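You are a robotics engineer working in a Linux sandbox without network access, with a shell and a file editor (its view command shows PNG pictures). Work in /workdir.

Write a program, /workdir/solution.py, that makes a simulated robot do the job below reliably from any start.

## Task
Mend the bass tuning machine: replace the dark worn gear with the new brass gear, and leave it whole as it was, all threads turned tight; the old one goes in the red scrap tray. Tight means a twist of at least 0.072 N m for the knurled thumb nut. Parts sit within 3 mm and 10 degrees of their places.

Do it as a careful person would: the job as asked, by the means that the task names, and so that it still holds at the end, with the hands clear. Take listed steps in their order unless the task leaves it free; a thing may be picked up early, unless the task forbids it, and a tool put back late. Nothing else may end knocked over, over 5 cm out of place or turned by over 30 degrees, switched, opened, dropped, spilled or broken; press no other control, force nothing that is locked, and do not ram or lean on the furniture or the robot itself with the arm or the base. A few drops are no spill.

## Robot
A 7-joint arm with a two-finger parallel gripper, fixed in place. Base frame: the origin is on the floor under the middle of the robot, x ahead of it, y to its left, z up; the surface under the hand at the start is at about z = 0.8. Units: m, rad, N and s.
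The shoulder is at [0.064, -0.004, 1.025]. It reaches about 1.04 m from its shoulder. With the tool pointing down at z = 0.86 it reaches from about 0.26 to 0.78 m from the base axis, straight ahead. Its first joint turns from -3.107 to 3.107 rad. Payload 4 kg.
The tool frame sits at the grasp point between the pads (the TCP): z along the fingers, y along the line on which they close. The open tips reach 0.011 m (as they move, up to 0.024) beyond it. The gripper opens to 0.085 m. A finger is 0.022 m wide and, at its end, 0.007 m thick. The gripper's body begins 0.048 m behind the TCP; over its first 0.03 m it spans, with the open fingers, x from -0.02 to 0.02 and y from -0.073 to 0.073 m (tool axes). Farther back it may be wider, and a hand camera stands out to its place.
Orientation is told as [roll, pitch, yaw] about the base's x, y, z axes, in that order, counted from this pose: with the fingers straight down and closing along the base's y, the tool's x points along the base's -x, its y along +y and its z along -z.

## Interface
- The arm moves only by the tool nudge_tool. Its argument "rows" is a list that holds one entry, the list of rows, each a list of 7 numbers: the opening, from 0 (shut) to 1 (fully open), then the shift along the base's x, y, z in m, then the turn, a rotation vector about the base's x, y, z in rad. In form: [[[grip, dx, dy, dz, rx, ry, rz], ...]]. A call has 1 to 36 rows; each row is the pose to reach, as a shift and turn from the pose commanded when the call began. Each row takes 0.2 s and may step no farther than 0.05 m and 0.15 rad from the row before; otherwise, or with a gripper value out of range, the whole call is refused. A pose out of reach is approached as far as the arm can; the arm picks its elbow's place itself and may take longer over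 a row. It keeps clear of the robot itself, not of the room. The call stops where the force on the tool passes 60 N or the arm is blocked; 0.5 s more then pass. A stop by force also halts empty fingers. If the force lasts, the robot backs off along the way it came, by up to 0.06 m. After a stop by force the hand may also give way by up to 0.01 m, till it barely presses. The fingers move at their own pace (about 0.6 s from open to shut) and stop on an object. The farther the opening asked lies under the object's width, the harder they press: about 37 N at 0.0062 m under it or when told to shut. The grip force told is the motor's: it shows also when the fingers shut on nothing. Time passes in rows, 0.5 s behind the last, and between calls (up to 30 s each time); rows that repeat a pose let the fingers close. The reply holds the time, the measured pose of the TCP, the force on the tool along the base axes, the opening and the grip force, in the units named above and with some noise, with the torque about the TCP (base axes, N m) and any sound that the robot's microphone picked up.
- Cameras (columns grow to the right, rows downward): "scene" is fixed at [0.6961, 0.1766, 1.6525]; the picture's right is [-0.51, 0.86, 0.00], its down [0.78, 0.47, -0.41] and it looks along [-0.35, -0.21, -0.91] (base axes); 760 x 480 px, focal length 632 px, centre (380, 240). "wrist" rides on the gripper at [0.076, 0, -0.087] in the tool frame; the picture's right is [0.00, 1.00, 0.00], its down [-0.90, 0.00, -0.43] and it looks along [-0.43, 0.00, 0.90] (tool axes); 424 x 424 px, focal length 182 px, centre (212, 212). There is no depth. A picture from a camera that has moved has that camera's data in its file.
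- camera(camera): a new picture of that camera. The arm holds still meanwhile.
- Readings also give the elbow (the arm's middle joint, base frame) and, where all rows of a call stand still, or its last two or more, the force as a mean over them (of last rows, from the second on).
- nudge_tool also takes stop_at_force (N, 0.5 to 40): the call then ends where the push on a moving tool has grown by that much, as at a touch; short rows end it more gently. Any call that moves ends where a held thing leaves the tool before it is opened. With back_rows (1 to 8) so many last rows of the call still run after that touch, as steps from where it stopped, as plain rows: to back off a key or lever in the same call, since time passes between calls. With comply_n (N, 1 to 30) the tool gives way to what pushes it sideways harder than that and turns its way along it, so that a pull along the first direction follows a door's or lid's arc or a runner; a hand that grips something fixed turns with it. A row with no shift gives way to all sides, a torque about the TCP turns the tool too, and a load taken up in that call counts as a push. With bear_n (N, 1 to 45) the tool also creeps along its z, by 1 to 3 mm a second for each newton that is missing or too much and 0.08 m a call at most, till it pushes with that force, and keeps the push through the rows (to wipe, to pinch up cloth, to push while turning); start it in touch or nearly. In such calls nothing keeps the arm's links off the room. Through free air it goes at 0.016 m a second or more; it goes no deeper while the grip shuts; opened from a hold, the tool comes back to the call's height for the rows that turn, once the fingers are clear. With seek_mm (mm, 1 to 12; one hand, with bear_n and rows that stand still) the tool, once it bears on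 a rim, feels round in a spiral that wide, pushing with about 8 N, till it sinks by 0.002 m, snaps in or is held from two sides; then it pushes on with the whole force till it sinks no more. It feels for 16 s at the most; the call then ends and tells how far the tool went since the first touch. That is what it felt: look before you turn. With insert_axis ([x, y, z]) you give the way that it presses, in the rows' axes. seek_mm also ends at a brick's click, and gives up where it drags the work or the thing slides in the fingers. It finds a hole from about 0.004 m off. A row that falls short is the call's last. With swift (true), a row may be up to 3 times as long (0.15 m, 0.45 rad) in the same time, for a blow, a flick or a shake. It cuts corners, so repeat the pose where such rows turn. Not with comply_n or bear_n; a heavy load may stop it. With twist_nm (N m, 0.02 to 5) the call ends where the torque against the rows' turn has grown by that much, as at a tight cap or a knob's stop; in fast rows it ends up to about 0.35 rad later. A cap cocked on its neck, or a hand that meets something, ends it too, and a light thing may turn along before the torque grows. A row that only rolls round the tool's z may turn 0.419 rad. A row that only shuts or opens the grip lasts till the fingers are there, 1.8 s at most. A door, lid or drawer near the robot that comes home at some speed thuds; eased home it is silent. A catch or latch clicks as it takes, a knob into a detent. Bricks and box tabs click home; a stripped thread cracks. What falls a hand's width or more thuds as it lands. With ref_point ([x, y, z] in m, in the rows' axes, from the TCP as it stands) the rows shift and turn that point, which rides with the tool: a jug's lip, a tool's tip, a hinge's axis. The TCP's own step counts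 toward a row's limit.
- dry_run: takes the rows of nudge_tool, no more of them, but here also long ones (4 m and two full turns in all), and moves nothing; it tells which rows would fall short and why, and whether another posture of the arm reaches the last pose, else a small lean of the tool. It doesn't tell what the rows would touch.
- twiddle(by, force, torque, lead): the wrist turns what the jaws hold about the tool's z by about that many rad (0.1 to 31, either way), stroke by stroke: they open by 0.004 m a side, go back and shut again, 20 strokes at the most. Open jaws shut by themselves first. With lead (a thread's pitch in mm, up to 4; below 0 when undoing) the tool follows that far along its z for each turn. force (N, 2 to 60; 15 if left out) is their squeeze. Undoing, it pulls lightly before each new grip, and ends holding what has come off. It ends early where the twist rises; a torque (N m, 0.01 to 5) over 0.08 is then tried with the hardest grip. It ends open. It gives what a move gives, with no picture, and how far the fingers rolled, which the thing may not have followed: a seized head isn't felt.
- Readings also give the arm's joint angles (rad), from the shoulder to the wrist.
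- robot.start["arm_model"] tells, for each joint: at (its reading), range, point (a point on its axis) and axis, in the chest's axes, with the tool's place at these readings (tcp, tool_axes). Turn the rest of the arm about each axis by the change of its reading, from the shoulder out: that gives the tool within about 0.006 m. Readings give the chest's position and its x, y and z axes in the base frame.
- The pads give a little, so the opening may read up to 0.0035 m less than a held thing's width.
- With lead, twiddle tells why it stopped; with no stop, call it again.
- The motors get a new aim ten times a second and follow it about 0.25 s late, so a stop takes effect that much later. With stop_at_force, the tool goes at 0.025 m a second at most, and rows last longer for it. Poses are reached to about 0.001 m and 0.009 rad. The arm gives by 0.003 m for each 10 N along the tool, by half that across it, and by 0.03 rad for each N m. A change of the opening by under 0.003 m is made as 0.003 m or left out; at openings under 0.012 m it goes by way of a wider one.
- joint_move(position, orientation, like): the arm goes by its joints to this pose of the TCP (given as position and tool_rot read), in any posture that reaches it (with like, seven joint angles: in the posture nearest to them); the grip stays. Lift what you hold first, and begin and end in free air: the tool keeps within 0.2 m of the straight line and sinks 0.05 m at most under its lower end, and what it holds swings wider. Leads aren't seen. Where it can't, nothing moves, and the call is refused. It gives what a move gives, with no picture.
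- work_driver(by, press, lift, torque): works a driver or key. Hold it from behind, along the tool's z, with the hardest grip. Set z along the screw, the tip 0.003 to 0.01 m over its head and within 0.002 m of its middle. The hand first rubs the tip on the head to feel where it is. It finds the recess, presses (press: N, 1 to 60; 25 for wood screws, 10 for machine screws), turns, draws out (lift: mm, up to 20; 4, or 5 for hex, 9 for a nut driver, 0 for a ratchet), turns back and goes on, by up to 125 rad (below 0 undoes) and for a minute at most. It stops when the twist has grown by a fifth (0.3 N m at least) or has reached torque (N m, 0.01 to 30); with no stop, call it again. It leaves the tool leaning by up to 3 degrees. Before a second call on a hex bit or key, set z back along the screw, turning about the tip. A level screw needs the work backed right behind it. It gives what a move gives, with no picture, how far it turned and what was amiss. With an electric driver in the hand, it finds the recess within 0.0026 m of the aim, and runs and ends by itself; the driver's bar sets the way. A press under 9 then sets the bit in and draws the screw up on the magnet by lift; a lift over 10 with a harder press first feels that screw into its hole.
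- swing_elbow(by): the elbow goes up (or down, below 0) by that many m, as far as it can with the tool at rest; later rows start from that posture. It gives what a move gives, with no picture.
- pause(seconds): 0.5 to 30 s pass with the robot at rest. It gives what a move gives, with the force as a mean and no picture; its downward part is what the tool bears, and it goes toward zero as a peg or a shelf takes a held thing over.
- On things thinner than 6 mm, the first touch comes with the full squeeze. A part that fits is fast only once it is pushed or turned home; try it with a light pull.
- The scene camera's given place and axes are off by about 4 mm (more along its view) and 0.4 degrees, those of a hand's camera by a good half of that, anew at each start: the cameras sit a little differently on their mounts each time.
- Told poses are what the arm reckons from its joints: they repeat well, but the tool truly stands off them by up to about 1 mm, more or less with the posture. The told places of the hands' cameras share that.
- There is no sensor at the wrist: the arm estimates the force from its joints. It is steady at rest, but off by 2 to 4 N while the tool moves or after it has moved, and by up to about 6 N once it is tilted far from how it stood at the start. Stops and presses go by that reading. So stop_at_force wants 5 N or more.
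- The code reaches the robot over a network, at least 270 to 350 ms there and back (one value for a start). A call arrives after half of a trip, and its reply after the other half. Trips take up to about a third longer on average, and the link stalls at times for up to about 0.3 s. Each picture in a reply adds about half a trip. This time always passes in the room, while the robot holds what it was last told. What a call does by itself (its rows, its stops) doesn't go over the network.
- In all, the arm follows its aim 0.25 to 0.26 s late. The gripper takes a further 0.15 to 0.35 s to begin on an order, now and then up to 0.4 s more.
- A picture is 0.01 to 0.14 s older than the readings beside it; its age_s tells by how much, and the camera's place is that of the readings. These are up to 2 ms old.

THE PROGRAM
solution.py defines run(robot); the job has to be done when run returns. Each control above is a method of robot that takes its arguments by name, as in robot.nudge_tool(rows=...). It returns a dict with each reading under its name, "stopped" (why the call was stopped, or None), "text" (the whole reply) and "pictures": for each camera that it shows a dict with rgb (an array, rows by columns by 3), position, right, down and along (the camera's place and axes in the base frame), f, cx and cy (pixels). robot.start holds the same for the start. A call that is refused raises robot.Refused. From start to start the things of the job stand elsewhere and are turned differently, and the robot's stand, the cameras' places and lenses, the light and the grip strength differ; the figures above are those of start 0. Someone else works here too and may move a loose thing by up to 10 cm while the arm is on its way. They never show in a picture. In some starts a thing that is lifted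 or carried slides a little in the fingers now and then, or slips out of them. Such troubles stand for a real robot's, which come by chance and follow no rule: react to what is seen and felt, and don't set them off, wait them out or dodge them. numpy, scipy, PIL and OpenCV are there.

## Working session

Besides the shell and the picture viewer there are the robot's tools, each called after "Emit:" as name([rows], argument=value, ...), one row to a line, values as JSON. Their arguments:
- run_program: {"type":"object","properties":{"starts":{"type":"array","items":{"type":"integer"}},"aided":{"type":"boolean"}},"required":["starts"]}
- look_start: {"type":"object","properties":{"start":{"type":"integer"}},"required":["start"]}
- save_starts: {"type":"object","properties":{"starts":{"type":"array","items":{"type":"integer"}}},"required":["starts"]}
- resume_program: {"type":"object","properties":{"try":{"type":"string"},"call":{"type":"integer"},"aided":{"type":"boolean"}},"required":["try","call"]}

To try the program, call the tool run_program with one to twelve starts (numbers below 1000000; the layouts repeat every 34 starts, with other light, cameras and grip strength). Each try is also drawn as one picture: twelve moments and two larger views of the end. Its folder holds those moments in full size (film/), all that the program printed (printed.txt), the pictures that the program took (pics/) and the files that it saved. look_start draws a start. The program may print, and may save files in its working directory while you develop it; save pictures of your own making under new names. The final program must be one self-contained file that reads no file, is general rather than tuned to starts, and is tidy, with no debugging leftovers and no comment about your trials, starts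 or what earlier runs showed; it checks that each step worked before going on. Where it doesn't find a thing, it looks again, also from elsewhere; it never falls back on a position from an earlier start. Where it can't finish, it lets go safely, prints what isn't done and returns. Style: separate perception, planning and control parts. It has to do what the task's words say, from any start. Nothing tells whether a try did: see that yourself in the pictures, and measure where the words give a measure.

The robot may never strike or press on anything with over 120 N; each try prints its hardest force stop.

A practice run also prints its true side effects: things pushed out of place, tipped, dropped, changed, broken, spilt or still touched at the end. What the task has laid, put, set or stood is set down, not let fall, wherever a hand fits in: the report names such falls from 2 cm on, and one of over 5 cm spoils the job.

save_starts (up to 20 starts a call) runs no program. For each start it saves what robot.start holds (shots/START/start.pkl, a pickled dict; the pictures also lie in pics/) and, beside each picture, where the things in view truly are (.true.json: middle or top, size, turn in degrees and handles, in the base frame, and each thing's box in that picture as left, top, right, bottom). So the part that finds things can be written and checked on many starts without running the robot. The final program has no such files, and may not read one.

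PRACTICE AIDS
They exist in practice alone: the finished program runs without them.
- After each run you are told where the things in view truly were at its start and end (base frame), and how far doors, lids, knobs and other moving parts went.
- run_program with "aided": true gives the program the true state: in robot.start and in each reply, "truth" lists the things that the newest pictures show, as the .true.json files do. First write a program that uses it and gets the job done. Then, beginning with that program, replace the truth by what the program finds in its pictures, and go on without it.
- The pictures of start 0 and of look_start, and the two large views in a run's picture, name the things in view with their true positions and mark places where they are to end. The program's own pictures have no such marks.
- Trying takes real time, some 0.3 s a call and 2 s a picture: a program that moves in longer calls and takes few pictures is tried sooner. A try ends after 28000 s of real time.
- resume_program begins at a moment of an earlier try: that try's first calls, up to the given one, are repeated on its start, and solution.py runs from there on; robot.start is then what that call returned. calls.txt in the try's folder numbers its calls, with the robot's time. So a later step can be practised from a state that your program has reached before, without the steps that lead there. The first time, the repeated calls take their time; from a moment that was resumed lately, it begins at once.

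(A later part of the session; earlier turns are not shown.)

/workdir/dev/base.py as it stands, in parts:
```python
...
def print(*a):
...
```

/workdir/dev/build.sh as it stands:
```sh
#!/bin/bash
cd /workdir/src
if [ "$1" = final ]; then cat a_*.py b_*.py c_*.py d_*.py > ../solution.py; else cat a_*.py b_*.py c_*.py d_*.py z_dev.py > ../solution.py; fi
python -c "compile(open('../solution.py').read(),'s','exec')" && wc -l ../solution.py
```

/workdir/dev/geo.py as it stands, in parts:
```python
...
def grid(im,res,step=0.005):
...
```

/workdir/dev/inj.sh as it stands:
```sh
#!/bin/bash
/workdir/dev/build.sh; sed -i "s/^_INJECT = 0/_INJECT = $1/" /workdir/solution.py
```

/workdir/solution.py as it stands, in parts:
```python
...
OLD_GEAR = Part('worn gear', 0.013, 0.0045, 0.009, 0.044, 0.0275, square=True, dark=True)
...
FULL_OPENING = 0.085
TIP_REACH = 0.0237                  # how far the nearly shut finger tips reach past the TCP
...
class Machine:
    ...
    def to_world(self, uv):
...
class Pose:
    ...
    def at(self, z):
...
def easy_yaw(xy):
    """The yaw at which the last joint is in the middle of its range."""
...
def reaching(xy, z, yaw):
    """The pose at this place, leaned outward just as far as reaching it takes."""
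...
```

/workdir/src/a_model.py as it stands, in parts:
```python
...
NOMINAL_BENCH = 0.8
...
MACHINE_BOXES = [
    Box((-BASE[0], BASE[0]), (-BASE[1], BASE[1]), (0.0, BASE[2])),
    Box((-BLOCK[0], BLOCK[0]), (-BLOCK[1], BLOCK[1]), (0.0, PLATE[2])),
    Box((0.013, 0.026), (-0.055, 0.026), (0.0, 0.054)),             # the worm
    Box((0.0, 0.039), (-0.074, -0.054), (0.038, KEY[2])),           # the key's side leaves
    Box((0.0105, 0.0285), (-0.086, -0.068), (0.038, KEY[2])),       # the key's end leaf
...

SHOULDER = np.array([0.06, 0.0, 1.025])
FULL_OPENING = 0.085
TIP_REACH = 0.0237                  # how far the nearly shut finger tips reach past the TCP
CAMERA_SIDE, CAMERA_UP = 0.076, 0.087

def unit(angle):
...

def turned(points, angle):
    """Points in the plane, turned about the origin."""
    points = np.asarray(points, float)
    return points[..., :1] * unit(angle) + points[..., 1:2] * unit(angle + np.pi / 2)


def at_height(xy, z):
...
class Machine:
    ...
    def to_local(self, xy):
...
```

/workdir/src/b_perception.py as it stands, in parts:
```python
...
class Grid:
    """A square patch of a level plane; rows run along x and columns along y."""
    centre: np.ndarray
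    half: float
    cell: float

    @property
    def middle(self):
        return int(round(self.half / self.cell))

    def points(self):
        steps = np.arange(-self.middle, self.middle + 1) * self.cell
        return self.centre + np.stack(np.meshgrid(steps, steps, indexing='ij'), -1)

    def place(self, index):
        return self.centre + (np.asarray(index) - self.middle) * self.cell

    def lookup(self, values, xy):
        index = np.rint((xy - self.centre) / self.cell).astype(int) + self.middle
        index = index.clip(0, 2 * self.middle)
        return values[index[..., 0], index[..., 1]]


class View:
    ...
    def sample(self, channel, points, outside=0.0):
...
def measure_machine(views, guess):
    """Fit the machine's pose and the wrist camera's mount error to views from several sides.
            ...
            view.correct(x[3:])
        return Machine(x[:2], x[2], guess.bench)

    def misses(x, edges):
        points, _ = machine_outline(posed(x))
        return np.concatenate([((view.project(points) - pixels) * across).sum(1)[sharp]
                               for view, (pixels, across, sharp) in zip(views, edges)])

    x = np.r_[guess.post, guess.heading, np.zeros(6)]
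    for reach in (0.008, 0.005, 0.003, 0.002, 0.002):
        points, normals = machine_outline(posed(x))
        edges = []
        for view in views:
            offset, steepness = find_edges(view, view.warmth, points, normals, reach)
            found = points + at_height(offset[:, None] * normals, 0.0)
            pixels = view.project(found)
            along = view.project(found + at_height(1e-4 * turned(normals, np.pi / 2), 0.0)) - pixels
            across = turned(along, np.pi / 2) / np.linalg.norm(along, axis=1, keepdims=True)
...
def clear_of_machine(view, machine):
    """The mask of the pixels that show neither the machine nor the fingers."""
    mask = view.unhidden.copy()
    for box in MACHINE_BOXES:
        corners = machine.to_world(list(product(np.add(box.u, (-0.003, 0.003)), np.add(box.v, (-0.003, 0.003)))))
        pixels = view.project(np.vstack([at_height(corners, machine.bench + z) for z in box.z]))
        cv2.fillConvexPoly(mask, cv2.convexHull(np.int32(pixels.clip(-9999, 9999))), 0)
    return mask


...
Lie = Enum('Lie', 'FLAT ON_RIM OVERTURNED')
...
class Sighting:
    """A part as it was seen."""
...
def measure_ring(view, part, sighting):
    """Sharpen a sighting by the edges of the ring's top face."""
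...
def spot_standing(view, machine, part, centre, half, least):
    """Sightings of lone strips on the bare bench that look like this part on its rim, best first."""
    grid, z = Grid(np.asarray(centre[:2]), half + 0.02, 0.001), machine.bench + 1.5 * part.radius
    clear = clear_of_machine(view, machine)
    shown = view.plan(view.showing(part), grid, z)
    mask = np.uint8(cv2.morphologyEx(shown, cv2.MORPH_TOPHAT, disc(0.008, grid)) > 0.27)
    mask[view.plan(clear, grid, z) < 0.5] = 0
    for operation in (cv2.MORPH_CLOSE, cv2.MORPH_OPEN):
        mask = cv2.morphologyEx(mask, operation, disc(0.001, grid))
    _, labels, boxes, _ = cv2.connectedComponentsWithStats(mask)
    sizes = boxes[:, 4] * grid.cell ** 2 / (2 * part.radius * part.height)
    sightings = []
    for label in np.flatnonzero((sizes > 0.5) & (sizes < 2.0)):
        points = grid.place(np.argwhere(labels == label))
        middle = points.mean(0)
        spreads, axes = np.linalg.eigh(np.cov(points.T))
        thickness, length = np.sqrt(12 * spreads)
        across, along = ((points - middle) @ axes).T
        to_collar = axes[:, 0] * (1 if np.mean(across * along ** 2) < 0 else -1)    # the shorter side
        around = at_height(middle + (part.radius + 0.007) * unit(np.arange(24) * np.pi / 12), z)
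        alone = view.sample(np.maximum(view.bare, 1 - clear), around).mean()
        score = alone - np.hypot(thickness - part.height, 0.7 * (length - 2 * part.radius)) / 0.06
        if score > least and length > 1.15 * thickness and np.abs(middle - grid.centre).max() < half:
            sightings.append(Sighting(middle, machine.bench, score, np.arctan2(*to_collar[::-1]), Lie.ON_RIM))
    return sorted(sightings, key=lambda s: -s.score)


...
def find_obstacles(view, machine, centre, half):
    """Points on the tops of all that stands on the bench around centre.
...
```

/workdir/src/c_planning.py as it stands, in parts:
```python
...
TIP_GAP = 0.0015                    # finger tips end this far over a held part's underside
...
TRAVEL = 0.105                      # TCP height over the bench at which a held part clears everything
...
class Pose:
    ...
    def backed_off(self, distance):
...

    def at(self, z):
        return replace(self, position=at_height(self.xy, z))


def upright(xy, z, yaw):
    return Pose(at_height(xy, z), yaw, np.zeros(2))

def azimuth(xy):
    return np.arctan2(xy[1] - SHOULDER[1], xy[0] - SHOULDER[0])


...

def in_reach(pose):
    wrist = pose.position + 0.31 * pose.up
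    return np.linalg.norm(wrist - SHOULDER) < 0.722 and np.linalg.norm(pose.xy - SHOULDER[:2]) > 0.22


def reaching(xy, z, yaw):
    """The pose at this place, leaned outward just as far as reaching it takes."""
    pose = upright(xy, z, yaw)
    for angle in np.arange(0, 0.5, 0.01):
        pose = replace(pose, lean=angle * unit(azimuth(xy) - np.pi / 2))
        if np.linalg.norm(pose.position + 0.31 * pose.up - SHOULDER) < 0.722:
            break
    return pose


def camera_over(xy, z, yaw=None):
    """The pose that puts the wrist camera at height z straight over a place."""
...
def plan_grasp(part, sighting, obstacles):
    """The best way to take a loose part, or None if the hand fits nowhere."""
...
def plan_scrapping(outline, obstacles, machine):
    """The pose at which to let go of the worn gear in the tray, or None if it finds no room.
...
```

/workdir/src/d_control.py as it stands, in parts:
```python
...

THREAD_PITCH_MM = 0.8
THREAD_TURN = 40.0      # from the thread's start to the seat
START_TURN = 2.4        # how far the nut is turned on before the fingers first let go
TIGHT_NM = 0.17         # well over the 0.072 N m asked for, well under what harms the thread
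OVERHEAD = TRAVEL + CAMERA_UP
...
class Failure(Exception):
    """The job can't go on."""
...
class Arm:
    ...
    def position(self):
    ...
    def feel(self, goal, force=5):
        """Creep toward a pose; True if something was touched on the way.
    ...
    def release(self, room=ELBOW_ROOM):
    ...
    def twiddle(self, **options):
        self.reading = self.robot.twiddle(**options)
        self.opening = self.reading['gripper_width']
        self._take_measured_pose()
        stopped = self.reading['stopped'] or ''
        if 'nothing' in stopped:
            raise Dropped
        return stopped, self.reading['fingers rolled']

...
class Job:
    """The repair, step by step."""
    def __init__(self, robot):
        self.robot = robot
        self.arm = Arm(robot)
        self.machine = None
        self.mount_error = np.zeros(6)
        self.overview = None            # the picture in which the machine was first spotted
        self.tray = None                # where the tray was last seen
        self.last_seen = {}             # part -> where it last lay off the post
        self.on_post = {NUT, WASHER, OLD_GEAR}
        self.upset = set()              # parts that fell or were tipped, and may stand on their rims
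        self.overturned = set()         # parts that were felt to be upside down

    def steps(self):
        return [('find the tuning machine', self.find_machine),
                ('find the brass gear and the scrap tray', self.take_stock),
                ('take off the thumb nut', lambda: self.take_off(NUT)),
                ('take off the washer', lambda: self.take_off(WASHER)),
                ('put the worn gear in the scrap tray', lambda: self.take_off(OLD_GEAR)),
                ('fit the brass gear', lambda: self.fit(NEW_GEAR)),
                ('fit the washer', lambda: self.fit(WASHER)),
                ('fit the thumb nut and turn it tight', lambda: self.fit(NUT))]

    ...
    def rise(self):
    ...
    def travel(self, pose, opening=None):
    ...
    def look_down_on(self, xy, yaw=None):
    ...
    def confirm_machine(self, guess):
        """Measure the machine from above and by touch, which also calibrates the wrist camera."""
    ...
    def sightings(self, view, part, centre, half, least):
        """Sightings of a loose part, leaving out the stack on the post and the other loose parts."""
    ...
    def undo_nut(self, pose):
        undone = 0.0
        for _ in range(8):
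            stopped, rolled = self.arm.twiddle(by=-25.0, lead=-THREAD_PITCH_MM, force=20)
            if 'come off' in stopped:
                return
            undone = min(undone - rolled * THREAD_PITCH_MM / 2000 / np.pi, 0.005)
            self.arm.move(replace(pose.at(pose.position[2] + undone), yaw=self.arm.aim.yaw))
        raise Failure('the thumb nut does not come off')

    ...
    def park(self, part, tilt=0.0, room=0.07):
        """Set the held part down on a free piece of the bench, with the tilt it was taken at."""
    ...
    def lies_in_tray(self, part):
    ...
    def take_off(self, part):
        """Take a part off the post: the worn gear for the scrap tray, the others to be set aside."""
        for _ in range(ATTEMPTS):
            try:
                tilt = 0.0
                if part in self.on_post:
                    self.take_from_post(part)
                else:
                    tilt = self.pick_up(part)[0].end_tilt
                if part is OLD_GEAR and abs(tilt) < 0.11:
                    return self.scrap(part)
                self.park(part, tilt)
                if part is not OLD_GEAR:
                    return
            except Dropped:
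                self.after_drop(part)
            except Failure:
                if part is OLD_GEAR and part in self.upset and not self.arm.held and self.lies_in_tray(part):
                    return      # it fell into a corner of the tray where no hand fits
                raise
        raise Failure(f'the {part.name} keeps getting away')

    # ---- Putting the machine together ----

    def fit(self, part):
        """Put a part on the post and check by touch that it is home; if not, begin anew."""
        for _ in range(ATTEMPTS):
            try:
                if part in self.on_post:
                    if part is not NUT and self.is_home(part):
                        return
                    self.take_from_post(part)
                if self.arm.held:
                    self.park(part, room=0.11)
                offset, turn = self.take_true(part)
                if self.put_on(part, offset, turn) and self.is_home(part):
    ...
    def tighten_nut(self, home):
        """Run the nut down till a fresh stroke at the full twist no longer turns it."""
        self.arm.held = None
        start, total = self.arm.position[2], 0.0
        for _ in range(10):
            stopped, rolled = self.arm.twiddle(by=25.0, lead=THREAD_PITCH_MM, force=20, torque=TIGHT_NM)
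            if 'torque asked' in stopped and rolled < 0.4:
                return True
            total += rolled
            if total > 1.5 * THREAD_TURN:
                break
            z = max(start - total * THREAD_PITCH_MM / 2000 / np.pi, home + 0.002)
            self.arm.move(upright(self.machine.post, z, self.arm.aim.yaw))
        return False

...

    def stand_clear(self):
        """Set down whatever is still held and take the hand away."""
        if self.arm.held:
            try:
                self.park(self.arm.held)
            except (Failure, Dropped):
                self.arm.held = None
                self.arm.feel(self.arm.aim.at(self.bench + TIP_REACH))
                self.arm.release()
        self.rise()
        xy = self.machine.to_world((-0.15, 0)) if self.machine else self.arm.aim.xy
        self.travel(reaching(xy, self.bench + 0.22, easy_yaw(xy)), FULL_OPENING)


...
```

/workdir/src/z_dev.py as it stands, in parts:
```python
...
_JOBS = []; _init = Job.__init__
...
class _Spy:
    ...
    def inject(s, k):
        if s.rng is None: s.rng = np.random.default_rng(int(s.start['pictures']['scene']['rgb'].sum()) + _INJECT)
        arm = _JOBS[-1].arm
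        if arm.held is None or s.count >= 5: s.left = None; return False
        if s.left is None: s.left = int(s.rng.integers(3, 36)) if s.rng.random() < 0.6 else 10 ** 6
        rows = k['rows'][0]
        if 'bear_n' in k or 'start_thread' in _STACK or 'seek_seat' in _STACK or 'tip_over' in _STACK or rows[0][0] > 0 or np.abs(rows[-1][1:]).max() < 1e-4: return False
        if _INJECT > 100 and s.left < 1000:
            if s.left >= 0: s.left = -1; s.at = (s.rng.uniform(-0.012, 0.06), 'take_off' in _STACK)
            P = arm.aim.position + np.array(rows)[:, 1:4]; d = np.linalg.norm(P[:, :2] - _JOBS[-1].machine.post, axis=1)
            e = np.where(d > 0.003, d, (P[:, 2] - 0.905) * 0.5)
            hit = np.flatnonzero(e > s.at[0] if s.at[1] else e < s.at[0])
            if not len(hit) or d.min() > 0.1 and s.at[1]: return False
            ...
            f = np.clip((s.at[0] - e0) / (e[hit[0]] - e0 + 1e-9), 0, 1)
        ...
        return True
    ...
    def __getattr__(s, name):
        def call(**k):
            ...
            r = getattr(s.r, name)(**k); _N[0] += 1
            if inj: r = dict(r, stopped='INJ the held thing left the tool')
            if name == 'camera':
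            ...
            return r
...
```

```bash
cd /workdir; python - <<'E'
p='src/z_dev.py'; s=open(p).read()
s=s.replace("""        if _INJECT > 100 and s.left < 1000:""","""        if _INJECT == 1000:
            if s.count or _STACK[-1] != 'scrap' or abs(arm.aim.position[2] + rows[-1][3] - _JOBS[-1].bench - 0.075) > 0.003: return False
            s.left = 0
        elif _INJECT > 100 and s.left < 1000:""")
s=s.replace("if inj: r = dict(","if inj and r['gripper_width'] < 0.008: r = dict(")
open(p,'w').write(s)
E
dev/inj.sh 1000
```

```text
1439 ../solution.py
```

Emit:
run_program(starts=[2,7,14,20], aided=true)

```text
start 2: the program ran to its end; ended at 773 s after 205 calls; force stops 0; side effects: none; picture: runs/027_start2/film.png
truly, at the start (base frame, m): new brass gear middle [0.312, -0.448, 0.805], turned -62.0 degrees; knurled thumb nut middle [0.378, -0.491, 0.864], turned -135.0 degrees; dark worn gear middle [0.378, -0.491, 0.848], turned -135.0 degrees; scrap top [0.554, -0.437, 0.804], turned -171.0 degrees
truly, at the end (base frame, m): new brass gear middle [0.378, -0.492, 0.848], turned -47.0 degrees; white thrust washer middle [0.378, -0.492, 0.856], turned -72.0 degrees; knurled thumb nut middle [0.378, -0.491, 0.864], turned -153.0 degrees; dark worn gear middle [0.527, -0.422, 0.808], turned -134.0 degrees; scrap top [0.554, -0.437, 0.804], turned -171.0 degrees; third tuning peg middle [0.506, -0.482, 0.833], turned to -0.0 degrees (shut 0.0, open 360.0); second tuning peg middle [0.53, -0.458, 0.833], turned to -0.0 degrees (shut 0.0, open 360.0); first tuning peg middle [0.554, -0.434, 0.833], turned to -0.0 degrees (shut 0.0, open 360.0); red scrap tray middle [0.554, -0.437, 0.81], turned -171.0 degrees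; black test probe middle [0.442, -0.612, 0.806], turned -135.0 degrees; red test probe middle [0.386, -0.668, 0.806], turned -135.0 degrees; nine volt battery middle [0.282, -0.706, 0.808], turned 135.0 degrees; sixth tuning peg middle [0.579, -0.555, 0.833], turned to 0.0 degrees (shut 0.0, open 360.0); fifth tuning peg middle [0.603, -0.531, 0.833], turned to 0.0 degrees (shut 0.0, open 360.0); fourth tuning peg middle [0.627, -0.507, 0.833], turned to 0.0 degrees (shut 0.0, open 360.0); cork-faced neck rest middle [0.672, -0.389, 0.818], turned -135.0 degrees
truly, parts that move: third tuning peg turns from 0 (shut) to 360 (open) degrees: -0 at the start, -0 to -0 on the way, -0 at the end; second tuning peg turns from 0 (shut) to 360 (open) degrees: -0 at the start, -0 to -0 on the way, -0 at the end; first tuning peg turns from 0 (shut) to 360 (open) degrees: -0 at the start, -0 to -0 on the way, -0 at the end; sixth tuning peg turns from 0 (shut) to 360 (open) degrees: 0 at the start, 0 to 0 on the way, 0 at the end; fifth tuning peg turns from 0 (shut) to 360 (open) degrees: 0 at the start, 0 to 0 on the way, 0 at the end; fourth tuning peg turns from 0 (shut) to 360 (open) degrees: 0 at the start, 0 to 0 on the way, 0 at the end; first string post turns from 0 (shut) to 360 (open) degrees: -0 at the start, -0 to -0 on the way, -0 at the end; sixth string post turns from 0 (shut) to 360 (open) degrees: 0 at the start, 0 to 0 on the way, 0 at the end
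Done: the brass gear is in, the nut is tight and the worn gear lies in the tray.

start 7: the program ran to its end; ended at 778 s after 199 calls; force stops 0; side effects: none; picture: runs/027_start7/film.png
truly, at the start (base frame, m): new brass gear middle [0.533, -0.15, 0.805], turned -61.0 degrees; white thrust washer middle [0.665, -0.13, 0.856], turned -90.0 degrees; knurled thumb nut middle [0.665, -0.13, 0.864], turned -90.0 degrees; dark worn gear middle [0.665, -0.13, 0.848], turned -90.0 degrees; scrap top [0.706, 0.049, 0.804], turned -96.0 degrees; red scrap tray middle [0.706, 0.049, 0.81], turned -96.0 degrees; cork-faced neck rest middle [0.8, 0.15, 0.818], turned -90.0 degrees; first tuning peg middle [0.748, 0.035, 0.833], turned to -0.0 degrees (shut 0.0, open 360.0)
truly, at the end (base frame, m): new brass gear middle [0.665, -0.13, 0.848], turned -2.0 degrees; white thrust washer middle [0.665, -0.131, 0.856], turned -72.0 degrees; knurled thumb nut middle [0.665, -0.13, 0.864], turned -96.0 degrees; dark worn gear middle [0.702, 0.032, 0.808], turned -84.0 degrees; scrap top [0.706, 0.049, 0.804], turned -96.0 degrees; third tuning peg middle [0.748, -0.033, 0.833], turned to -0.0 degrees (shut 0.0, open 360.0); second tuning peg middle [0.748, 0.001, 0.833], turned to -0.0 degrees (shut 0.0, open 360.0); red scrap tray middle [0.706, 0.049, 0.81], turned -96.0 degrees; first tuning peg middle [0.748, 0.035, 0.833], turned to -0.0 degrees (shut 0.0, open 360.0); black test probe middle [0.795, -0.17, 0.806], turned -90.0 degrees; red test probe middle [0.795, -0.25, 0.806], turned -90.0 degrees; sixth tuning peg middle [0.852, -0.033, 0.833], turned to 0.0 degrees (shut 0.0, open 360.0); fifth tuning peg middle [0.852, 0.001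, 0.833], turned to 0.0 degrees (shut 0.0, open 360.0); fourth tuning peg middle [0.852, 0.035, 0.833], turned to 0.0 degrees (shut 0.0, open 360.0); cork-faced neck rest middle [0.8, 0.15, 0.818], turned -90.0 degrees
truly, parts that move: first tuning peg turns from 0 (shut) to 360 (open) degrees: -0 at the start, -0 to -0 on the way, -0 at the end; third tuning peg turns from 0 (shut) to 360 (open) degrees: -0 at the start, -0 to -0 on the way, -0 at the end; second tuning peg turns from 0 (shut) to 360 (open) degrees: -0 at the start, -0 to -0 on the way, -0 at the end; sixth tuning peg turns from 0 (shut) to 360 (open) degrees: 0 at the start, 0 to 0 on the way, 0 at the end; fifth tuning peg turns from 0 (shut) to 360 (open) degrees: 0 at the start, 0 to 0 on the way, 0 at the end; fourth tuning peg turns from 0 (shut) to 360 (open) degrees: 0 at the start, 0 to 0 on the way, 0 at the end; first string post turns from 0 (shut) to 360 (open) degrees: -0 at the start, -0 to -0 on the way, -0 at the end; sixth string post turns from 0 (shut) to 360 (open) degrees: 0 at the start, 0 to 0 on the way, 0 at the end
Done: the brass gear is in, the nut is tight and the worn gear lies in the tray.

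start 14: the program ran to its end; ended at 394 s after 109 calls; force stops 0; side effects: none; picture: runs/027_start14/film.png
truly, at the start (base frame, m): new brass gear middle [0.501, 0.065, 0.805], turned 170.0 degrees; white thrust washer middle [0.615, 0.07, 0.856], turned -90.0 degrees; knurled thumb nut middle [0.615, 0.07, 0.864], turned -90.0 degrees; dark worn gear middle [0.615, 0.07, 0.848], turned -90.0 degrees; scrap top [0.695, 0.194, 0.804], turned -82.0 degrees; first tuning peg middle [0.698, 0.235, 0.833], turned to -0.0 degrees (shut 0.0, open 360.0); second tuning peg middle [0.698, 0.201, 0.833], turned to -0.0 degrees (shut 0.0, open 360.0); third tuning peg middle [0.698, 0.167, 0.833], turned to -0.0 degrees (shut 0.0, open 360.0); red scrap tray middle [0.695, 0.194, 0.81], turned -82.0 degrees; cork-faced neck rest middle [0.75, 0.35, 0.818], turned -90.0 degrees; fourth tuning peg middle [0.802, 0.235, 0.833], turned to 0.0 degrees (shut 0.0, open 360.0); fifth tuning peg middle [0.802, 0.201, 0.833], turned to 0.0 degrees (shut 0.0, open 360.0); sixth tuning peg middle [0.802, 0.167, 0.833], turned to 0.0 degrees (shut 0.0, open 360.0); black test probe middle [0.745, 0.03, 0.806], turned -90.0 degrees
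truly, at the end (base frame, m): new brass gear middle [0.501, 0.065, 0.805], turned 170.0 degrees; white thrust washer middle [0.516, -0.021, 0.803], turned -88.0 degrees; knurled thumb nut middle [0.514, 0.149, 0.805], turned 84.0 degrees; dark worn gear middle [0.685, 0.212, 0.818], turned -152.0 degrees; scrap top [0.695, 0.194, 0.804], turned -82.0 degrees; third tuning peg middle [0.698, 0.167, 0.833], turned to -0.0 degrees (shut 0.0, open 360.0); second tuning peg middle [0.698, 0.201, 0.833], turned to -0.0 degrees (shut 0.0, open 360.0); red scrap tray middle [0.695, 0.194, 0.81], turned -82.0 degrees; first tuning peg middle [0.698, 0.235, 0.833], turned to -0.0 degrees (shut 0.0, open 360.0); black test probe middle [0.745, 0.03, 0.806], turned -90.0 degrees; red test probe middle [0.745, -0.05, 0.806], turned -90.0 degrees; nine volt battery middle [0.698, -0.15, 0.808], turned 180.0 degrees; sixth tuning peg middle [0.802, 0.167, 0.834], turned to 0.0 degrees (shut 0.0, open 360.0); fifth tuning peg middle [0.802, 0.201, 0.834], turned to 0.0 degrees (shut 0.0, open 360.0); fourth tuning peg middle [0.802, 0.235, 0.834], turned to 0.0 degrees (shut 0.0, open 360.0); cork-faced neck rest middle [0.75, 0.35, 0.818], turned -90.0 degrees
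truly, parts that move: first tuning peg turns from 0 (shut) to 360 (open) degrees: -0 at the start, -0 to -0 on the way, -0 at the end; second tuning peg turns from 0 (shut) to 360 (open) degrees: -0 at the start, -0 to -0 on the way, -0 at the end; third tuning peg turns from 0 (shut) to 360 (open) degrees: -0 at the start, -0 to -0 on the way, -0 at the end; fourth tuning peg turns from 0 (shut) to 360 (open) degrees: 0 at the start, 0 to 0 on the way, 0 at the end; fifth tuning peg turns from 0 (shut) to 360 (open) degrees: 0 at the start, 0 to 0 on the way, 0 at the end; sixth tuning peg turns from 0 (shut) to 360 (open) degrees: 0 at the start, 0 to 0 on the way, 0 at the end; third string post turns from 0 (shut) to 360 (open) degrees: -0 at the start, -0 to -0 on the way, -0 at the end; second string post turns from 0 (shut) to 360 (open) degrees: -0 at the start, -0 to -0 on the way, -0 at the end
Stopped: the worn gear is nowhere to be seen. Not done: put the worn gear in the scrap tray; fit the brass gear; fit the washer; fit the thumb nut and turn it tight.

start 20: the program ran to its end; ended at 828 s after 225 calls; force stops 0; side effects: none; picture: runs/027_start20/film.png
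truly, at the start (base frame, m): new brass gear middle [0.538, -0.124, 0.805], turned 10.0 degrees; knurled thumb nut middle [0.665, -0.03, 0.864], turned -90.0 degrees; dark worn gear middle [0.665, -0.03, 0.848], turned -90.0 degrees; scrap top [0.652, 0.259, 0.804], turned -90.0 degrees
truly, at the end (base frame, m): new brass gear middle [0.665, -0.03, 0.848], turned -2.0 degrees; white thrust washer middle [0.665, -0.03, 0.856], turned -138.0 degrees; knurled thumb nut middle [0.665, -0.03, 0.864], turned -130.0 degrees; dark worn gear middle [0.65, 0.26, 0.808], turned -90.0 degrees; scrap top [0.652, 0.26, 0.804], turned -90.0 degrees; third tuning peg middle [0.748, 0.067, 0.833], turned to -0.0 degrees (shut 0.0, open 360.0); second tuning peg middle [0.748, 0.101, 0.833], turned to -0.0 degrees (shut 0.0, open 360.0); first tuning peg middle [0.748, 0.135, 0.833], turned to -0.0 degrees (shut 0.0, open 360.0); black test probe middle [0.795, -0.07, 0.806], turned -90.0 degrees; red test probe middle [0.795, -0.15, 0.806], turned -90.0 degrees; red scrap tray middle [0.652, 0.26, 0.81], turned -90.0 degrees; nine volt battery middle [0.748, -0.25, 0.808], turned 180.0 degrees; cork-faced neck rest middle [0.8, 0.25, 0.818], turned -90.0 degrees
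truly, parts that move: third tuning peg turns from 0 (shut) to 360 (open) degrees: -0 at the start, -0 to -0 on the way, -0 at the end; second tuning peg turns from 0 (shut) to 360 (open) degrees: -0 at the start, -0 to -0 on the way, -0 at the end; first tuning peg turns from 0 (shut) to 360 (open) degrees: -0 at the start, -0 to -0 on the way, -0 at the end; third string post turns from 0 (shut) to 360 (open) degrees: -0 at the start, -0 to -0 on the way, -0 at the end; second string post turns from 0 (shut) to 360 (open) degrees: -0 at the start, -0 to -0 on the way, -0 at the end; sixth string post turns from 0 (shut) to 360 (open) degrees: 0 at the start, 0 to 0 on the way, 0 at the end; fifth string post turns from 0 (shut) to 360 (open) degrees: 0 at the start, 0 to 0 on the way, 0 at the end; sixth tuning peg turns from 0 (shut) to 360 (open) degrees: 0 at the start, 0 to 0 on the way, 0 at the end
Done: the brass gear is in, the nut is tight and the worn gear lies in the tray.
```

```bash
cd /workdir/dev; python slips.py 027; python sm.py 027; for r in 2 7 20; do echo == $r; awk '/take_off \[worn/,/fit \[brass/' ../runs/027_start$r/log.txt | grep "^>\|plan_grasp\|plan_scr\|!!\|INJ\|lies_in" | cut -c1-110 | grep -v "find_\|close_in\|feel_st"; done; grep "SHOT" ../runs/027_start14/log.txt | tail -24 | sed 's/ new.*//' | head -8
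```

```text
027_start14 #75 inj tak old at [ 58 135  75] lands [ 71 143  18] -152/90 feel 0.0441 looks 1 picks 0 FAIL
027_start2 #36 REAL tak nut at [-186    0  106] lands [-179    0    5] -161/0 feel 0.0592 looks 1 picks 1 
027_start2 #95 inj tak old at [ 55 151  76] lands [ 56 154   8] -134/0 feel 0.0443 looks 1 picks 1 FAIL
027_start20 #73 inj tak old at [-15 290  74] lands [-15 289   8] -77/0 feel 0.0442 looks 2 picks 2 
027_start7 #73 inj tak old at [ 36 173  75] lands [ 36 173   8] -91/0 feel 0.0443 looks 2 picks 2 
027_start2 END gear-2 old30/808 picks 6 trays 1 feel 70.7 | SLIP#36off [nut] drop#36 SLIP#95off [worn] drop#95 !! pick_up Failure('the hand finds no room round the worn gear')
027_start7 END gear-2 old17/808 picks 5 trays 2 feel | SLIP#73off [worn] drop#73 h(1.7,-0.4) h(2.0,-0.1)
027_start14 END BAD-new brass[-114.   -5.  -43.]/0 BAD-washer[-99. -91. -53.]/0 BAD-thumb nut[-101.   79.  -60.]/0 gear-10 old20/818 picks 0 trays 1 feel | SLIP#75off [worn] drop#75 !! find_loose Failure('the worn gear is nowhere to be seen') !! pick_up Failure('the worn gear is nowhere to be seen') NOTRAY#107 !! take_off Failure('the worn gear is nowhere to be seen')
027_start20 END gear-2 old2/808 picks 6 trays 2 feel | SLIP#73off [worn] drop#73 h(1.6,-0.3) h(6.0,-0.3) h(2.8,-0.4)
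== 2
> take_off [worn gear]
>> take_from_post [worn gear]
>> scrap [worn gear]
  = plan_scrapping P([ 0.5242 -0.4235  0.8459] 8.64 [-0. -0.])
    #95 nudge  t 393.3 [0.5242, -0.4234, 0.8761] [-0.003, 0.0, 2.356] F [-0.5, 0.8, 0.0] w 0.0 24.2  INJ the h
!! scrap Dropped()
>> after_drop [worn gear]
>> pick_up [worn gear]
  = plan_grasp None
!! pick_up Failure('the hand finds no room round the worn gear')
>> lies_in_tray [worn gear]
  = lies_in_tray True
> fit [brass gear]
== 7
> take_off [worn gear]
>> take_from_post [worn gear]
>> scrap [worn gear]
  = plan_scrapping P([0.7006 0.0424 0.8294] 3.14 [ 0. -0.])
    #73 nudge  t 357.9 [0.7009, 0.0422, 0.8747] [0.005, 0.002, 3.14] F [-0.2, 1.3, 0.8] w 0.0 21.3  INJ the he
!! scrap Dropped()
>> after_drop [worn gear]
>> pick_up [worn gear]
  = plan_grasp G(P([0.701  0.0412 0.8254] 3.11 [-0. -0.]) True)
>>> still_there [worn gear S([0.701  0.0412] 0.8002 -2 1.00 FL)]
  = plan_grasp G(P([0.7008 0.0408 0.8254] 3.02 [-0. -0.]) True)
>> scrap [worn gear]
  = plan_scrapping P([0.7021 0.0324 0.8294] 3.14 [ 0. -0.])
>>> lies_in_tray [worn gear]
  = lies_in_tray True
> fit [brass gear]
== 20
> take_off [worn gear]
>> take_from_post [worn gear]
>> scrap [worn gear]
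  = plan_scrapping P([0.6516 0.2592 0.8288] 3.14 [ 0. -0.])
    #73 nudge  t 357.7 [0.651, 0.2597, 0.8742] [-0.005, 0.002, 3.136] F [-0.2, -1.4, 0.5] w 0.0 21.1  INJ the 
!! scrap Dropped()
>> after_drop [worn gear]
>> pick_up [worn gear]
  = plan_grasp G(P([0.6513 0.2591 0.8248] 3.36 [ 0. -0.]) True)
>>> still_there [worn gear S([0.6513 0.2591] 0.7996 13 1.00 FL)]
  = plan_grasp G(P([0.6514 0.2592 0.8248] 3.37 [ 0. -0.]) True)
>> scrap [worn gear]
  = plan_scrapping P([0.6513 0.259  0.8288] 3.14 [ 0. -0.])
>>> lies_in_tray [worn gear]
  = lies_in_tray True
> fit [brass gear]
    #7 SHOT2 wrist old[0.615, 0.07, 0.848]/-90/0
    #9 SHOT3 wrist old[0.615, 0.07, 0.848]/-90/0
    #16 SHOT4 wrist old[0.615, 0.07, 0.848]/-90/0
    #18 SHOT5 wrist old[0.615, 0.07, 0.848]/-90/0
    #20 SHOT6 wrist old[0.615, 0.07, 0.848]/-90/0
    #37 SHOT7 wrist old[0.615, 0.07, 0.849]/-90/0
    #55 SHOT8 wrist old[0.615, 0.07, 0.849]/-90/0
    #73 SHOT9 wrist old[0.609, 0.191, 0.892]/-91/0
```

```bash
cd /workdir; python - <<'E'
p='src/d_control.py'; s=open(p).read()
s=s.replace('''            except Failure:
                if part is OLD_GEAR and part in self.upset and not self.arm.held and self.lies_in_tray(part):
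                    return      # it fell into a corner of the tray where no hand fits
                raise
        raise Failure(f'the {part.name} keeps getting away')
''','''        raise Failure(f'the {part.name} keeps getting away')

    def discard_worn_gear(self):
        """Take the worn gear off and scrap it; once it is off, the repair goes on in any case."""
        try:
            self.take_off(OLD_GEAR)
        except Failure as trouble:
            if OLD_GEAR in self.on_post:
                raise
            if self.arm.held:
                self.put_away()
            elif self.tray is not None and self.lies_in_tray(OLD_GEAR):
                return      # it fell into a corner of the tray where no hand fits
            self.not_done.append(f'put the worn gear in the scrap tray ({trouble})')
''')
s=s.replace("('put the worn gear in the scrap tray', lambda: self.take_off(OLD_GEAR)),","('put the worn gear in the scrap tray', self.discard_worn_gear),")
s=s.replace('''        self.overturned = set()         # parts that were felt to be upside down
''','''        self.overturned = set()         # parts that were felt to be upside down
        self.not_done = []
''')
old=s[s.index('    def stand_clear(self):'):]
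s=s.replace(old,'''    def put_away(self):
        """Set the held part down on a free spot, or failing that on whatever is under the hand."""
        try:
            self.park(self.arm.held)
        except (Failure, Dropped):
            self.arm.held = None
            self.arm.feel(self.arm.aim.at(self.bench + TIP_REACH))
            self.arm.release()

    def stand_clear(self):
        if self.arm.held:
            self.put_away()
        self.rise()
        xy = self.machine.to_world((-0.15, 0)) if self.machine else self.arm.aim.xy
        self.travel(reaching(xy, self.bench + 0.22, easy_yaw(xy)), FULL_OPENING)


def run(robot):
    job = Job(robot)
    steps = job.steps()
    try:
        while steps:
            _, step = steps[0]
            step()
            steps.pop(0)
    except (Failure, robot.Refused) as trouble:
        print(f'Stopped: {trouble}.')
        job.not_done += [name for name, _ in steps]
    try:
        job.stand_clear()
    except (Failure, robot.Refused) as trouble:
        job.not_done.append(f'take the hand clear ({trouble})')
    if job.not_done:
        print('Not done: ' + '; '.join(job.not_done) + '.')
    else:
        print('Done: the brass gear is in, the nut is tight and the worn gear lies in the tray.')
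''')
s=s.replace("elif self.tray is not None and self.lies_in_tray(OLD_GEAR):","elif self.lies_in_tray(OLD_GEAR):")
open(p,'w').write(s)
p='src/b_perception.py'; s=open(p).read()
s=s.replace("view.sample(np.maximum(view.bare, 1 - clear), around).mean()","view.sample(np.max([view.bare, view.red, 1 - clear], 0), around).mean()")
open(p,'w').write(s)
E
dev/build.sh final; awk 'length>100 {print FILENAME": "FNR": "length}' src/[a-d]*.py | wc -l; awk 'length>100 {print FNR": "$0}' src/[a-d]*.py; python -m pyflakes solution.py 2>&1 | head
```

```text
1371 ../solution.py
32
192:         x = least_squares(lambda x: np.r_[np.arcsinh(misses(x, edges) / 0.3) / 2, x[3:] / usual_error],
202:         corners = machine.to_world(list(product(np.add(box.u, (-0.003, 0.003)), np.add(box.v, (-0.003, 0.003)))))
291:     """Sightings of lone strips on the bare bench that look like this part on its rim, best first."""
308:         to_collar = axes[:, 0] * (1 if np.mean(across * along ** 2) < 0 else -1)    # the shorter side
312:         if score > least and length > 1.15 * thickness and np.abs(middle - grid.centre).max() < half:
313:             sightings.append(Sighting(middle, machine.bench, score, np.arctan2(*to_collar[::-1]), Lie.ON_RIM))
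8: TRAVEL = 0.105                      # TCP height over the bench at which a held part clears everything
13:     """A pose of the TCP: turned by yaw about the vertical, then leaned by a level rotation vector."""
52:     return np.linalg.norm(wrist - SHOULDER) < 0.722 and np.linalg.norm(pose.xy - SHOULDER[:2]) > 0.22
115:         for step, tilt, aside in product(range(-9, 10), np.arange(-9, 10) * 0.05, (0.0, -0.005, 0.005)):
118:                 yield askew + 2 * abs(tilt) + 60 * abs(aside), first + step * np.pi / 12, tilt, aside, tilt
175:     wall = at_height(edge + 0.003 * unit(np.arctan2(*(middle - edge).T[::-1])), machine.bench + TRAY_RIM)
66:             if self.reading['stopped'] or 'bear_n' in options or 'out of reach' in self.reading['text']:
78:         a, b = (np.r_[np.linalg.norm(p.xy - SHOULDER[:2]), azimuth(p.xy), p.position[2], p.yaw, p.lean]
104:         """High over the bench: take the plain posture, elbow up and every joint far from its ends."""
164:         self.upset = set()              # parts that fell or were tipped, and may stand on their rims
214:         """Ever more pictures of the bench: from the scene camera, and from the hand at several places."""
235:                 if in_reach(upright(guess.post, NOMINAL_BENCH + 0.09, 0.0)) and self.confirm_machine(guess):
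243:         self.travel(camera_over(guess.post, max(self.arm.position[2] + CAMERA_UP - 0.1, guess.bench + 0.26),
250:         views += [self.look_down_on(guess.post, yaw=first_yaw - turn) for turn in (np.pi / 2, np.pi)]
251:         machine, _, share = max((measure_machine(views, replace(guess, heading=guess.heading + flip))
303:         """Sightings of a loose part, leaving out the stack on the post and the other loose parts."""
338:             if not in_reach(camera_over(xy, self.bench + OVERHEAD, yaw)) or self.machine.to_local(xy)[0] > 0.3:
391:             grasp = plan_grasp(part, sighting, find_obstacles(view, self.machine, sighting.xy, 0.11))
409:             self.arm.move(pose.at(pose.position[2] + max(rest, -0.001) - 0.001 * abs(grasp.tilt)), hold=1)
418:         return any(np.linalg.norm(measure_ring(view, part, s).xy - sighting.xy) < 0.003 for s in again)
461:             pose = plan_scrapping(outline, find_obstacles(view, self.machine, self.tray, 0.15), self.machine)
501:         """Take a part off the post: the worn gear for the scrap tray, the others to be set aside."""
554:         """Take a part and bring it to the machine, anew till it sits level and unshifted in the hand.
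566:                 self.travel(upright(self.machine.to_world((-0.04, 0)), self.bench + TRAVEL, self.work_yaw))
612:         """Find the stud with the held nut and turn it on a little; True if it then resists a pull."""
631:             stopped, rolled = self.arm.twiddle(by=25.0, lead=THREAD_PITCH_MM, force=20, torque=TIGHT_NM)
python3.13: No module named pyflakes
```

```bash
cd /workdir; python - <<'E'
def edit(p,pairs):
    s=open(p).read()
    for a,b in pairs:
        assert s.count(a)==1,(p,a,s.count(a))
        s=s.replace(a,b)
    open(p,'w').write(s)

edit('src/a_model.py',[
('''def turned(points, angle):''','''def bearing(vector):
    return np.arctan2(vector[..., 1], vector[..., 0])


def turned(points, angle):'''),
('''SHOULDER = np.array([0.06, 0.0, 1.025])
''','''SHOULDER = np.array([0.06, 0.0, 1.025])
WRIST_REACH = 0.722                 # from the shoulder
HAND_LENGTH = 0.31                  # from the wrist to the TCP
'''),
])
edit('src/b_perception.py',[
('''        x = least_squares(lambda x: np.r_[np.arcsinh(misses(x, edges) / 0.3) / 2, x[3:] / usual_error],
                          x, x_scale=1e-3).x
''','''        x = least_squares(costs, x, x_scale=1e-3, args=(edges,)).x
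'''),
('''    x = np.r_[guess.post, guess.heading, np.zeros(6)]
''','''    def costs(x, edges):
        return np.r_[np.arcsinh(misses(x, edges) / 0.3) / 2, x[3:] / usual_error]

    x = np.r_[guess.post, guess.heading, np.zeros(6)]
'''),
('''    mask = view.unhidden.copy()
    for box in MACHINE_BOXES:
        corners = machine.to_world(list(product(np.add(box.u, (-0.003, 0.003)), np.add(box.v, (-0.003, 0.003)))))
''','''    mask, margin = view.unhidden.copy(), np.array([-0.003, 0.003])
    for box in MACHINE_BOXES:
        corners = machine.to_world(list(product(box.u + margin, box.v + margin)))
'''),
('''"""Sightings of lone strips on the bare bench that look like this part on its rim, best first."""''','''"""Sightings of lone strips that look like this part standing on its rim, best first."""'''),
('''        to_collar = axes[:, 0] * (1 if np.mean(across * along ** 2) < 0 else -1)    # the shorter side
''','''        to_shorter_side = axes[:, 0] * (1 if np.mean(across * along ** 2) < 0 else -1)
'''),
('''        if score > least and length > 1.15 * thickness and np.abs(middle - grid.centre).max() < half:
            sightings.append(Sighting(middle, machine.bench, score, np.arctan2(*to_collar[::-1]), Lie.ON_RIM))
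''','''        inside = np.abs(middle - grid.centre).max() < half
        if inside and score > least and length > 1.15 * thickness:
            turn = bearing(to_shorter_side)
            sightings.append(Sighting(middle, machine.bench, score, turn, Lie.ON_RIM))
'''),
])
edit('src/c_planning.py',[
("# TCP height over the bench at which a held part clears everything","# TCP height over the bench at which a held part clears all"),
('"""A pose of the TCP: turned by yaw about the vertical, then leaned by a level rotation vector."""','"""A TCP pose: turned by yaw about the vertical, then leaned by a level rotation vector."""'),
('''    return np.arctan2(xy[1] - SHOULDER[1], xy[0] - SHOULDER[0])
''','''    return bearing(xy[:2] - SHOULDER[:2])
'''),
('''def in_reach(pose):
    wrist = pose.position + 0.31 * pose.up
    return np.linalg.norm(wrist - SHOULDER) < 0.722 and np.linalg.norm(pose.xy - SHOULDER[:2]) > 0.22
''','''def too_far(pose):
    return np.linalg.norm(pose.backed_off(HAND_LENGTH).position - SHOULDER) >= WRIST_REACH


def in_reach(pose):
    return not too_far(pose) and np.linalg.norm(pose.xy - SHOULDER[:2]) > 0.22
'''),
('''        if np.linalg.norm(pose.position + 0.31 * pose.up - SHOULDER) < 0.722:
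''','''        if not too_far(pose):
'''),
('''        for step, tilt, aside in product(range(-9, 10), np.arange(-9, 10) * 0.05, (0.0, -0.005, 0.005)):
            askew = tilt != 0 or aside != 0 or (part.square and step % 6 != 0)
            if part.height - TIP_GAP - 0.011 * np.sin(abs(tilt)) > 0.0027:
                yield askew + 2 * abs(tilt) + 60 * abs(aside), first + step * np.pi / 12, tilt, aside, tilt
''','''        steps = np.arange(-9, 10)
        for step, tilt, aside in product(steps, steps * 0.05, (0.0, -0.005, 0.005)):
            askew = tilt != 0 or aside != 0 or (part.square and step % 6 != 0)
            cost = askew + 2 * abs(tilt) + 60 * abs(aside)
            if part.height - TIP_GAP - 0.011 * np.sin(abs(tilt)) > 0.0027:
                yield cost, first + step * np.pi / 12, tilt, aside, tilt
'''),
("unit(np.arctan2(*(middle - edge).T[::-1]))","unit(bearing(middle - edge))"),
])
edit('src/d_control.py',[
('''            if self.reading['stopped'] or 'bear_n' in options or 'out of reach' in self.reading['text']:
''','''            fell_short = self.reading['stopped'] or 'out of reach' in self.reading['text']
            if fell_short or 'bear_n' in options:
'''),
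('''        a, b = (np.r_[np.linalg.norm(p.xy - SHOULDER[:2]), azimuth(p.xy), p.position[2], p.yaw, p.lean]
                for p in (start, goal))
''','''        a, b = (np.r_[np.linalg.norm(p.xy - SHOULDER[:2]), azimuth(p.xy), p.z, p.yaw, p.lean]
                for p in (start, goal))
'''),
('"""High over the bench: take the plain posture, elbow up and every joint far from its ends."""','"""High over the bench, take the posture with every joint far from its ends."""'),
("# parts that fell or were tipped, and may stand on their rims","# parts that fell or were tipped: they may be on their rims"),
('"""Ever more pictures of the bench: from the scene camera, and from the hand at several places."""','"""Ever more pictures of the bench, by the scene camera and from the hand."""'),
('''                if in_reach(upright(guess.post, NOMINAL_BENCH + 0.09, 0.0)) and self.confirm_machine(guess):
''','''                reachable = in_reach(upright(guess.post, NOMINAL_BENCH + 0.09, 0.0))
                if reachable and self.confirm_machine(guess):
'''),
('''        self.travel(camera_over(guess.post, max(self.arm.position[2] + CAMERA_UP - 0.1, guess.bench + 0.26),
                                first_yaw), FULL_OPENING)
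''','''        high = max(self.arm.z + CAMERA_UP - 0.1, guess.bench + 0.26)
        self.travel(camera_over(guess.post, high, first_yaw), FULL_OPENING)
'''),
('''        views += [self.look_down_on(guess.post, yaw=first_yaw - turn) for turn in (np.pi / 2, np.pi)]
        machine, _, share = max((measure_machine(views, replace(guess, heading=guess.heading + flip))
                                 for flip in (0.0, np.pi)), key=lambda fit: fit[2])
''','''        views += [self.look_down_on(guess.post, first_yaw - turn) for turn in (np.pi / 2, np.pi)]
        fits = [measure_machine(views, replace(guess, heading=guess.heading + flip))
                for flip in (0.0, np.pi)]
        machine, _, share = max(fits, key=lambda fit: fit[2])
'''),
('"""Sightings of a loose part, leaving out the stack on the post and the other loose parts."""','"""Sightings of a loose part, without the stack on the post and the other loose parts."""'),
('''            if not in_reach(camera_over(xy, self.bench + OVERHEAD, yaw)) or self.machine.to_local(xy)[0] > 0.3:
''','''            far_behind = self.machine.to_local(xy)[0] > 0.3
            if far_behind or not in_reach(camera_over(xy, self.bench + OVERHEAD, yaw)):
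'''),
('''            grasp = plan_grasp(part, sighting, find_obstacles(view, self.machine, sighting.xy, 0.11))
''','''            obstacles = find_obstacles(view, self.machine, sighting.xy, 0.11)
            grasp = plan_grasp(part, sighting, obstacles)
'''),
('''        return any(np.linalg.norm(measure_ring(view, part, s).xy - sighting.xy) < 0.003 for s in again)
''','''        places = [measure_ring(view, part, s).xy for s in again]
        return any(np.linalg.norm(xy - sighting.xy) < 0.003 for xy in places)
'''),
('''            pose = plan_scrapping(outline, find_obstacles(view, self.machine, self.tray, 0.15), self.machine)
''','''            obstacles = find_obstacles(view, self.machine, self.tray, 0.15)
            pose = plan_scrapping(outline, obstacles, self.machine)
'''),
('"""Take a part off the post: the worn gear for the scrap tray, the others to be set aside."""','"""Take a part off the post: the worn gear is scrapped, the others are set aside."""'),
('"""Take a part and bring it to the machine, anew till it sits level and unshifted in the hand.','"""Bring a part to the machine, taking it anew till it sits level and true in the hand.'),
('''                self.travel(upright(self.machine.to_world((-0.04, 0)), self.bench + TRAVEL, self.work_yaw))
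''','''                beside = self.machine.to_world((-0.04, 0))
                self.travel(upright(beside, self.bench + TRAVEL, self.work_yaw))
'''),
('"""Find the stud with the held nut and turn it on a little; True if it then resists a pull."""','"""Find the stud with the held nut and turn it on a little; True if it resists a pull."""'),
('''            stopped, rolled = self.arm.twiddle(by=25.0, lead=THREAD_PITCH_MM, force=20, torque=TIGHT_NM)
''','''            stopped, rolled = self.arm.twiddle(by=25.0, lead=THREAD_PITCH_MM, torque=TIGHT_NM)
'''),
("self.arm.twiddle(by=-25.0, lead=-THREAD_PITCH_MM, force=20)","self.arm.twiddle(by=-25.0, lead=-THREAD_PITCH_MM)"),
("self.reading = self.robot.twiddle(**options)","self.reading = self.robot.twiddle(force=20, **options)"),
('''    @property
    def measured(self):''','''    @property
    def z(self):
        return self.position[2]

    @property
    def measured(self):'''),
('''        except (Failure, Dropped):
            self.arm.held = None
''','''        except Dropped:
            self.arm.release()
        except Failure:
            self.arm.held = None
'''),
("undone = min(undone - rolled * THREAD_PITCH_MM / 2000 / np.pi, 0.005)","undone = min(undone - rolled * THREAD_LEAD, 0.005)"),
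("z = max(start - total * THREAD_PITCH_MM / 2000 / np.pi, home + 0.002)","z = max(start - total * THREAD_LEAD, home + 0.002)"),
("THREAD_PITCH_MM = 0.8\n","THREAD_PITCH_MM = 0.8\nTHREAD_LEAD = THREAD_PITCH_MM / 1000 / (2 * np.pi)      # per rad\n"),
])
edit('src/c_planning.py',[('''    @property
    def rotation(self):''','''    @property
    def z(self):
        return self.position[2]

    @property
    def rotation(self):'''),
('''    def at(self, z):
        return replace(self, position=at_height(self.xy, z))
''','''    def at(self, z):
        return replace(self, position=at_height(self.xy, z))

    def raised(self, height):
        return self.at(self.z + height)
''')])
import re
p='src/d_control.py'; s=open(p).read()
s=s.replace('self.arm.position[2]','self.arm.z')
s=re.sub(r'\b(pose|aim|high)\.position\[2\]',r'\1.z',s)
s=re.sub(r'pose\.at\(pose\.z \+ ',r'pose.raised(',s)
s=re.sub(r'pose\.at\(pose\.z - ',r'pose.raised(-',s)
open(p,'w').write(s)
E
grep -n "raised\|position\[2\]" src/d_control.py; awk 'length>100 {print FNR": "$0}' src/[a-d]*.py; dev/build.sh final; python - <<'E'
import ast,collections
src=open('/workdir/solution.py').read(); t=ast.parse(src)
names=collections.Counter()
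for n in ast.walk(t):
    if isinstance(n,ast.Name) and isinstance(n.ctx,ast.Load): names[n.id]+=1
    if isinstance(n,ast.Attribute) and isinstance(n.ctx,ast.Load): names[n.attr]+=1
for n in ast.walk(t):
    if isinstance(n,(ast.FunctionDef,ast.ClassDef)) and not names[n.name]: print('unused def',n.name)
    if isinstance(n,ast.Name) and isinstance(n.ctx,ast.Store) and not names[n.id]: print('unused',n.id,n.lineno)
    if isinstance(n,ast.Attribute) and isinstance(n.ctx,ast.Store) and not names[n.attr]: print('unused attr',n.attr)
    if isinstance(n,ast.alias) and not names[(n.asname or n.name)]: print('unused import',n.name)
    if isinstance(n,ast.FunctionDef):
        used={m.id for m in ast.walk(n) if isinstance(m,ast.Name) and isinstance(m.ctx,ast.Load)}
        for a in n.args.args:
            if a.arg not in used: print('unused arg',n.name,a.arg)
        for m in ast.walk(n):
            if isinstance(m,ast.Name) and isinstance(m.ctx,ast.Store) and m.id not in used and m.id!='_': print('unused local',n.name,m.id)
E
```

```text
38:        return self.position[2]
388:            self.arm.move(replace(pose.raised(undone), yaw=self.arm.aim.yaw))
414:                self.arm.feel(pose.raised(0.002))
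415:            self.arm.feel(pose.raised(-0.005))
419:            self.arm.move(pose.raised(max(rest, -0.001) - 0.001 * abs(grasp.tilt)), hold=1)
442:            self.arm.go(pose.raised(0.035))
450:        self.arm.feel(pose.raised(-0.006))
464:            self.arm.move(pose.raised(0.022), step=0.005)
482:            self.arm.feel(pose.raised(-0.005 * over_floor))
1408 ../solution.py
unused def run
unused def __init__
unused def __init__
unused def __init__
unused _ 413
unused _ 413
unused _ 496
unused _ 496
unused _ 818
unused _ 1059
unused _ 1098
unused _ 1109
unused _ 1185
unused _ 1229
unused _ 1262
unused _ 1285
unused _ 1358
unused _ 289
unused _ 975
unused _ 982
unused _ 1005
unused _ 1395
unused _ 271
unused _ 272
unused _ 1400
```

```bash
cd /workdir; dev/build.sh; grep -n "^_INJECT" solution.py
```

```text
1494 ../solution.py
1441:_INJECT = 0
```

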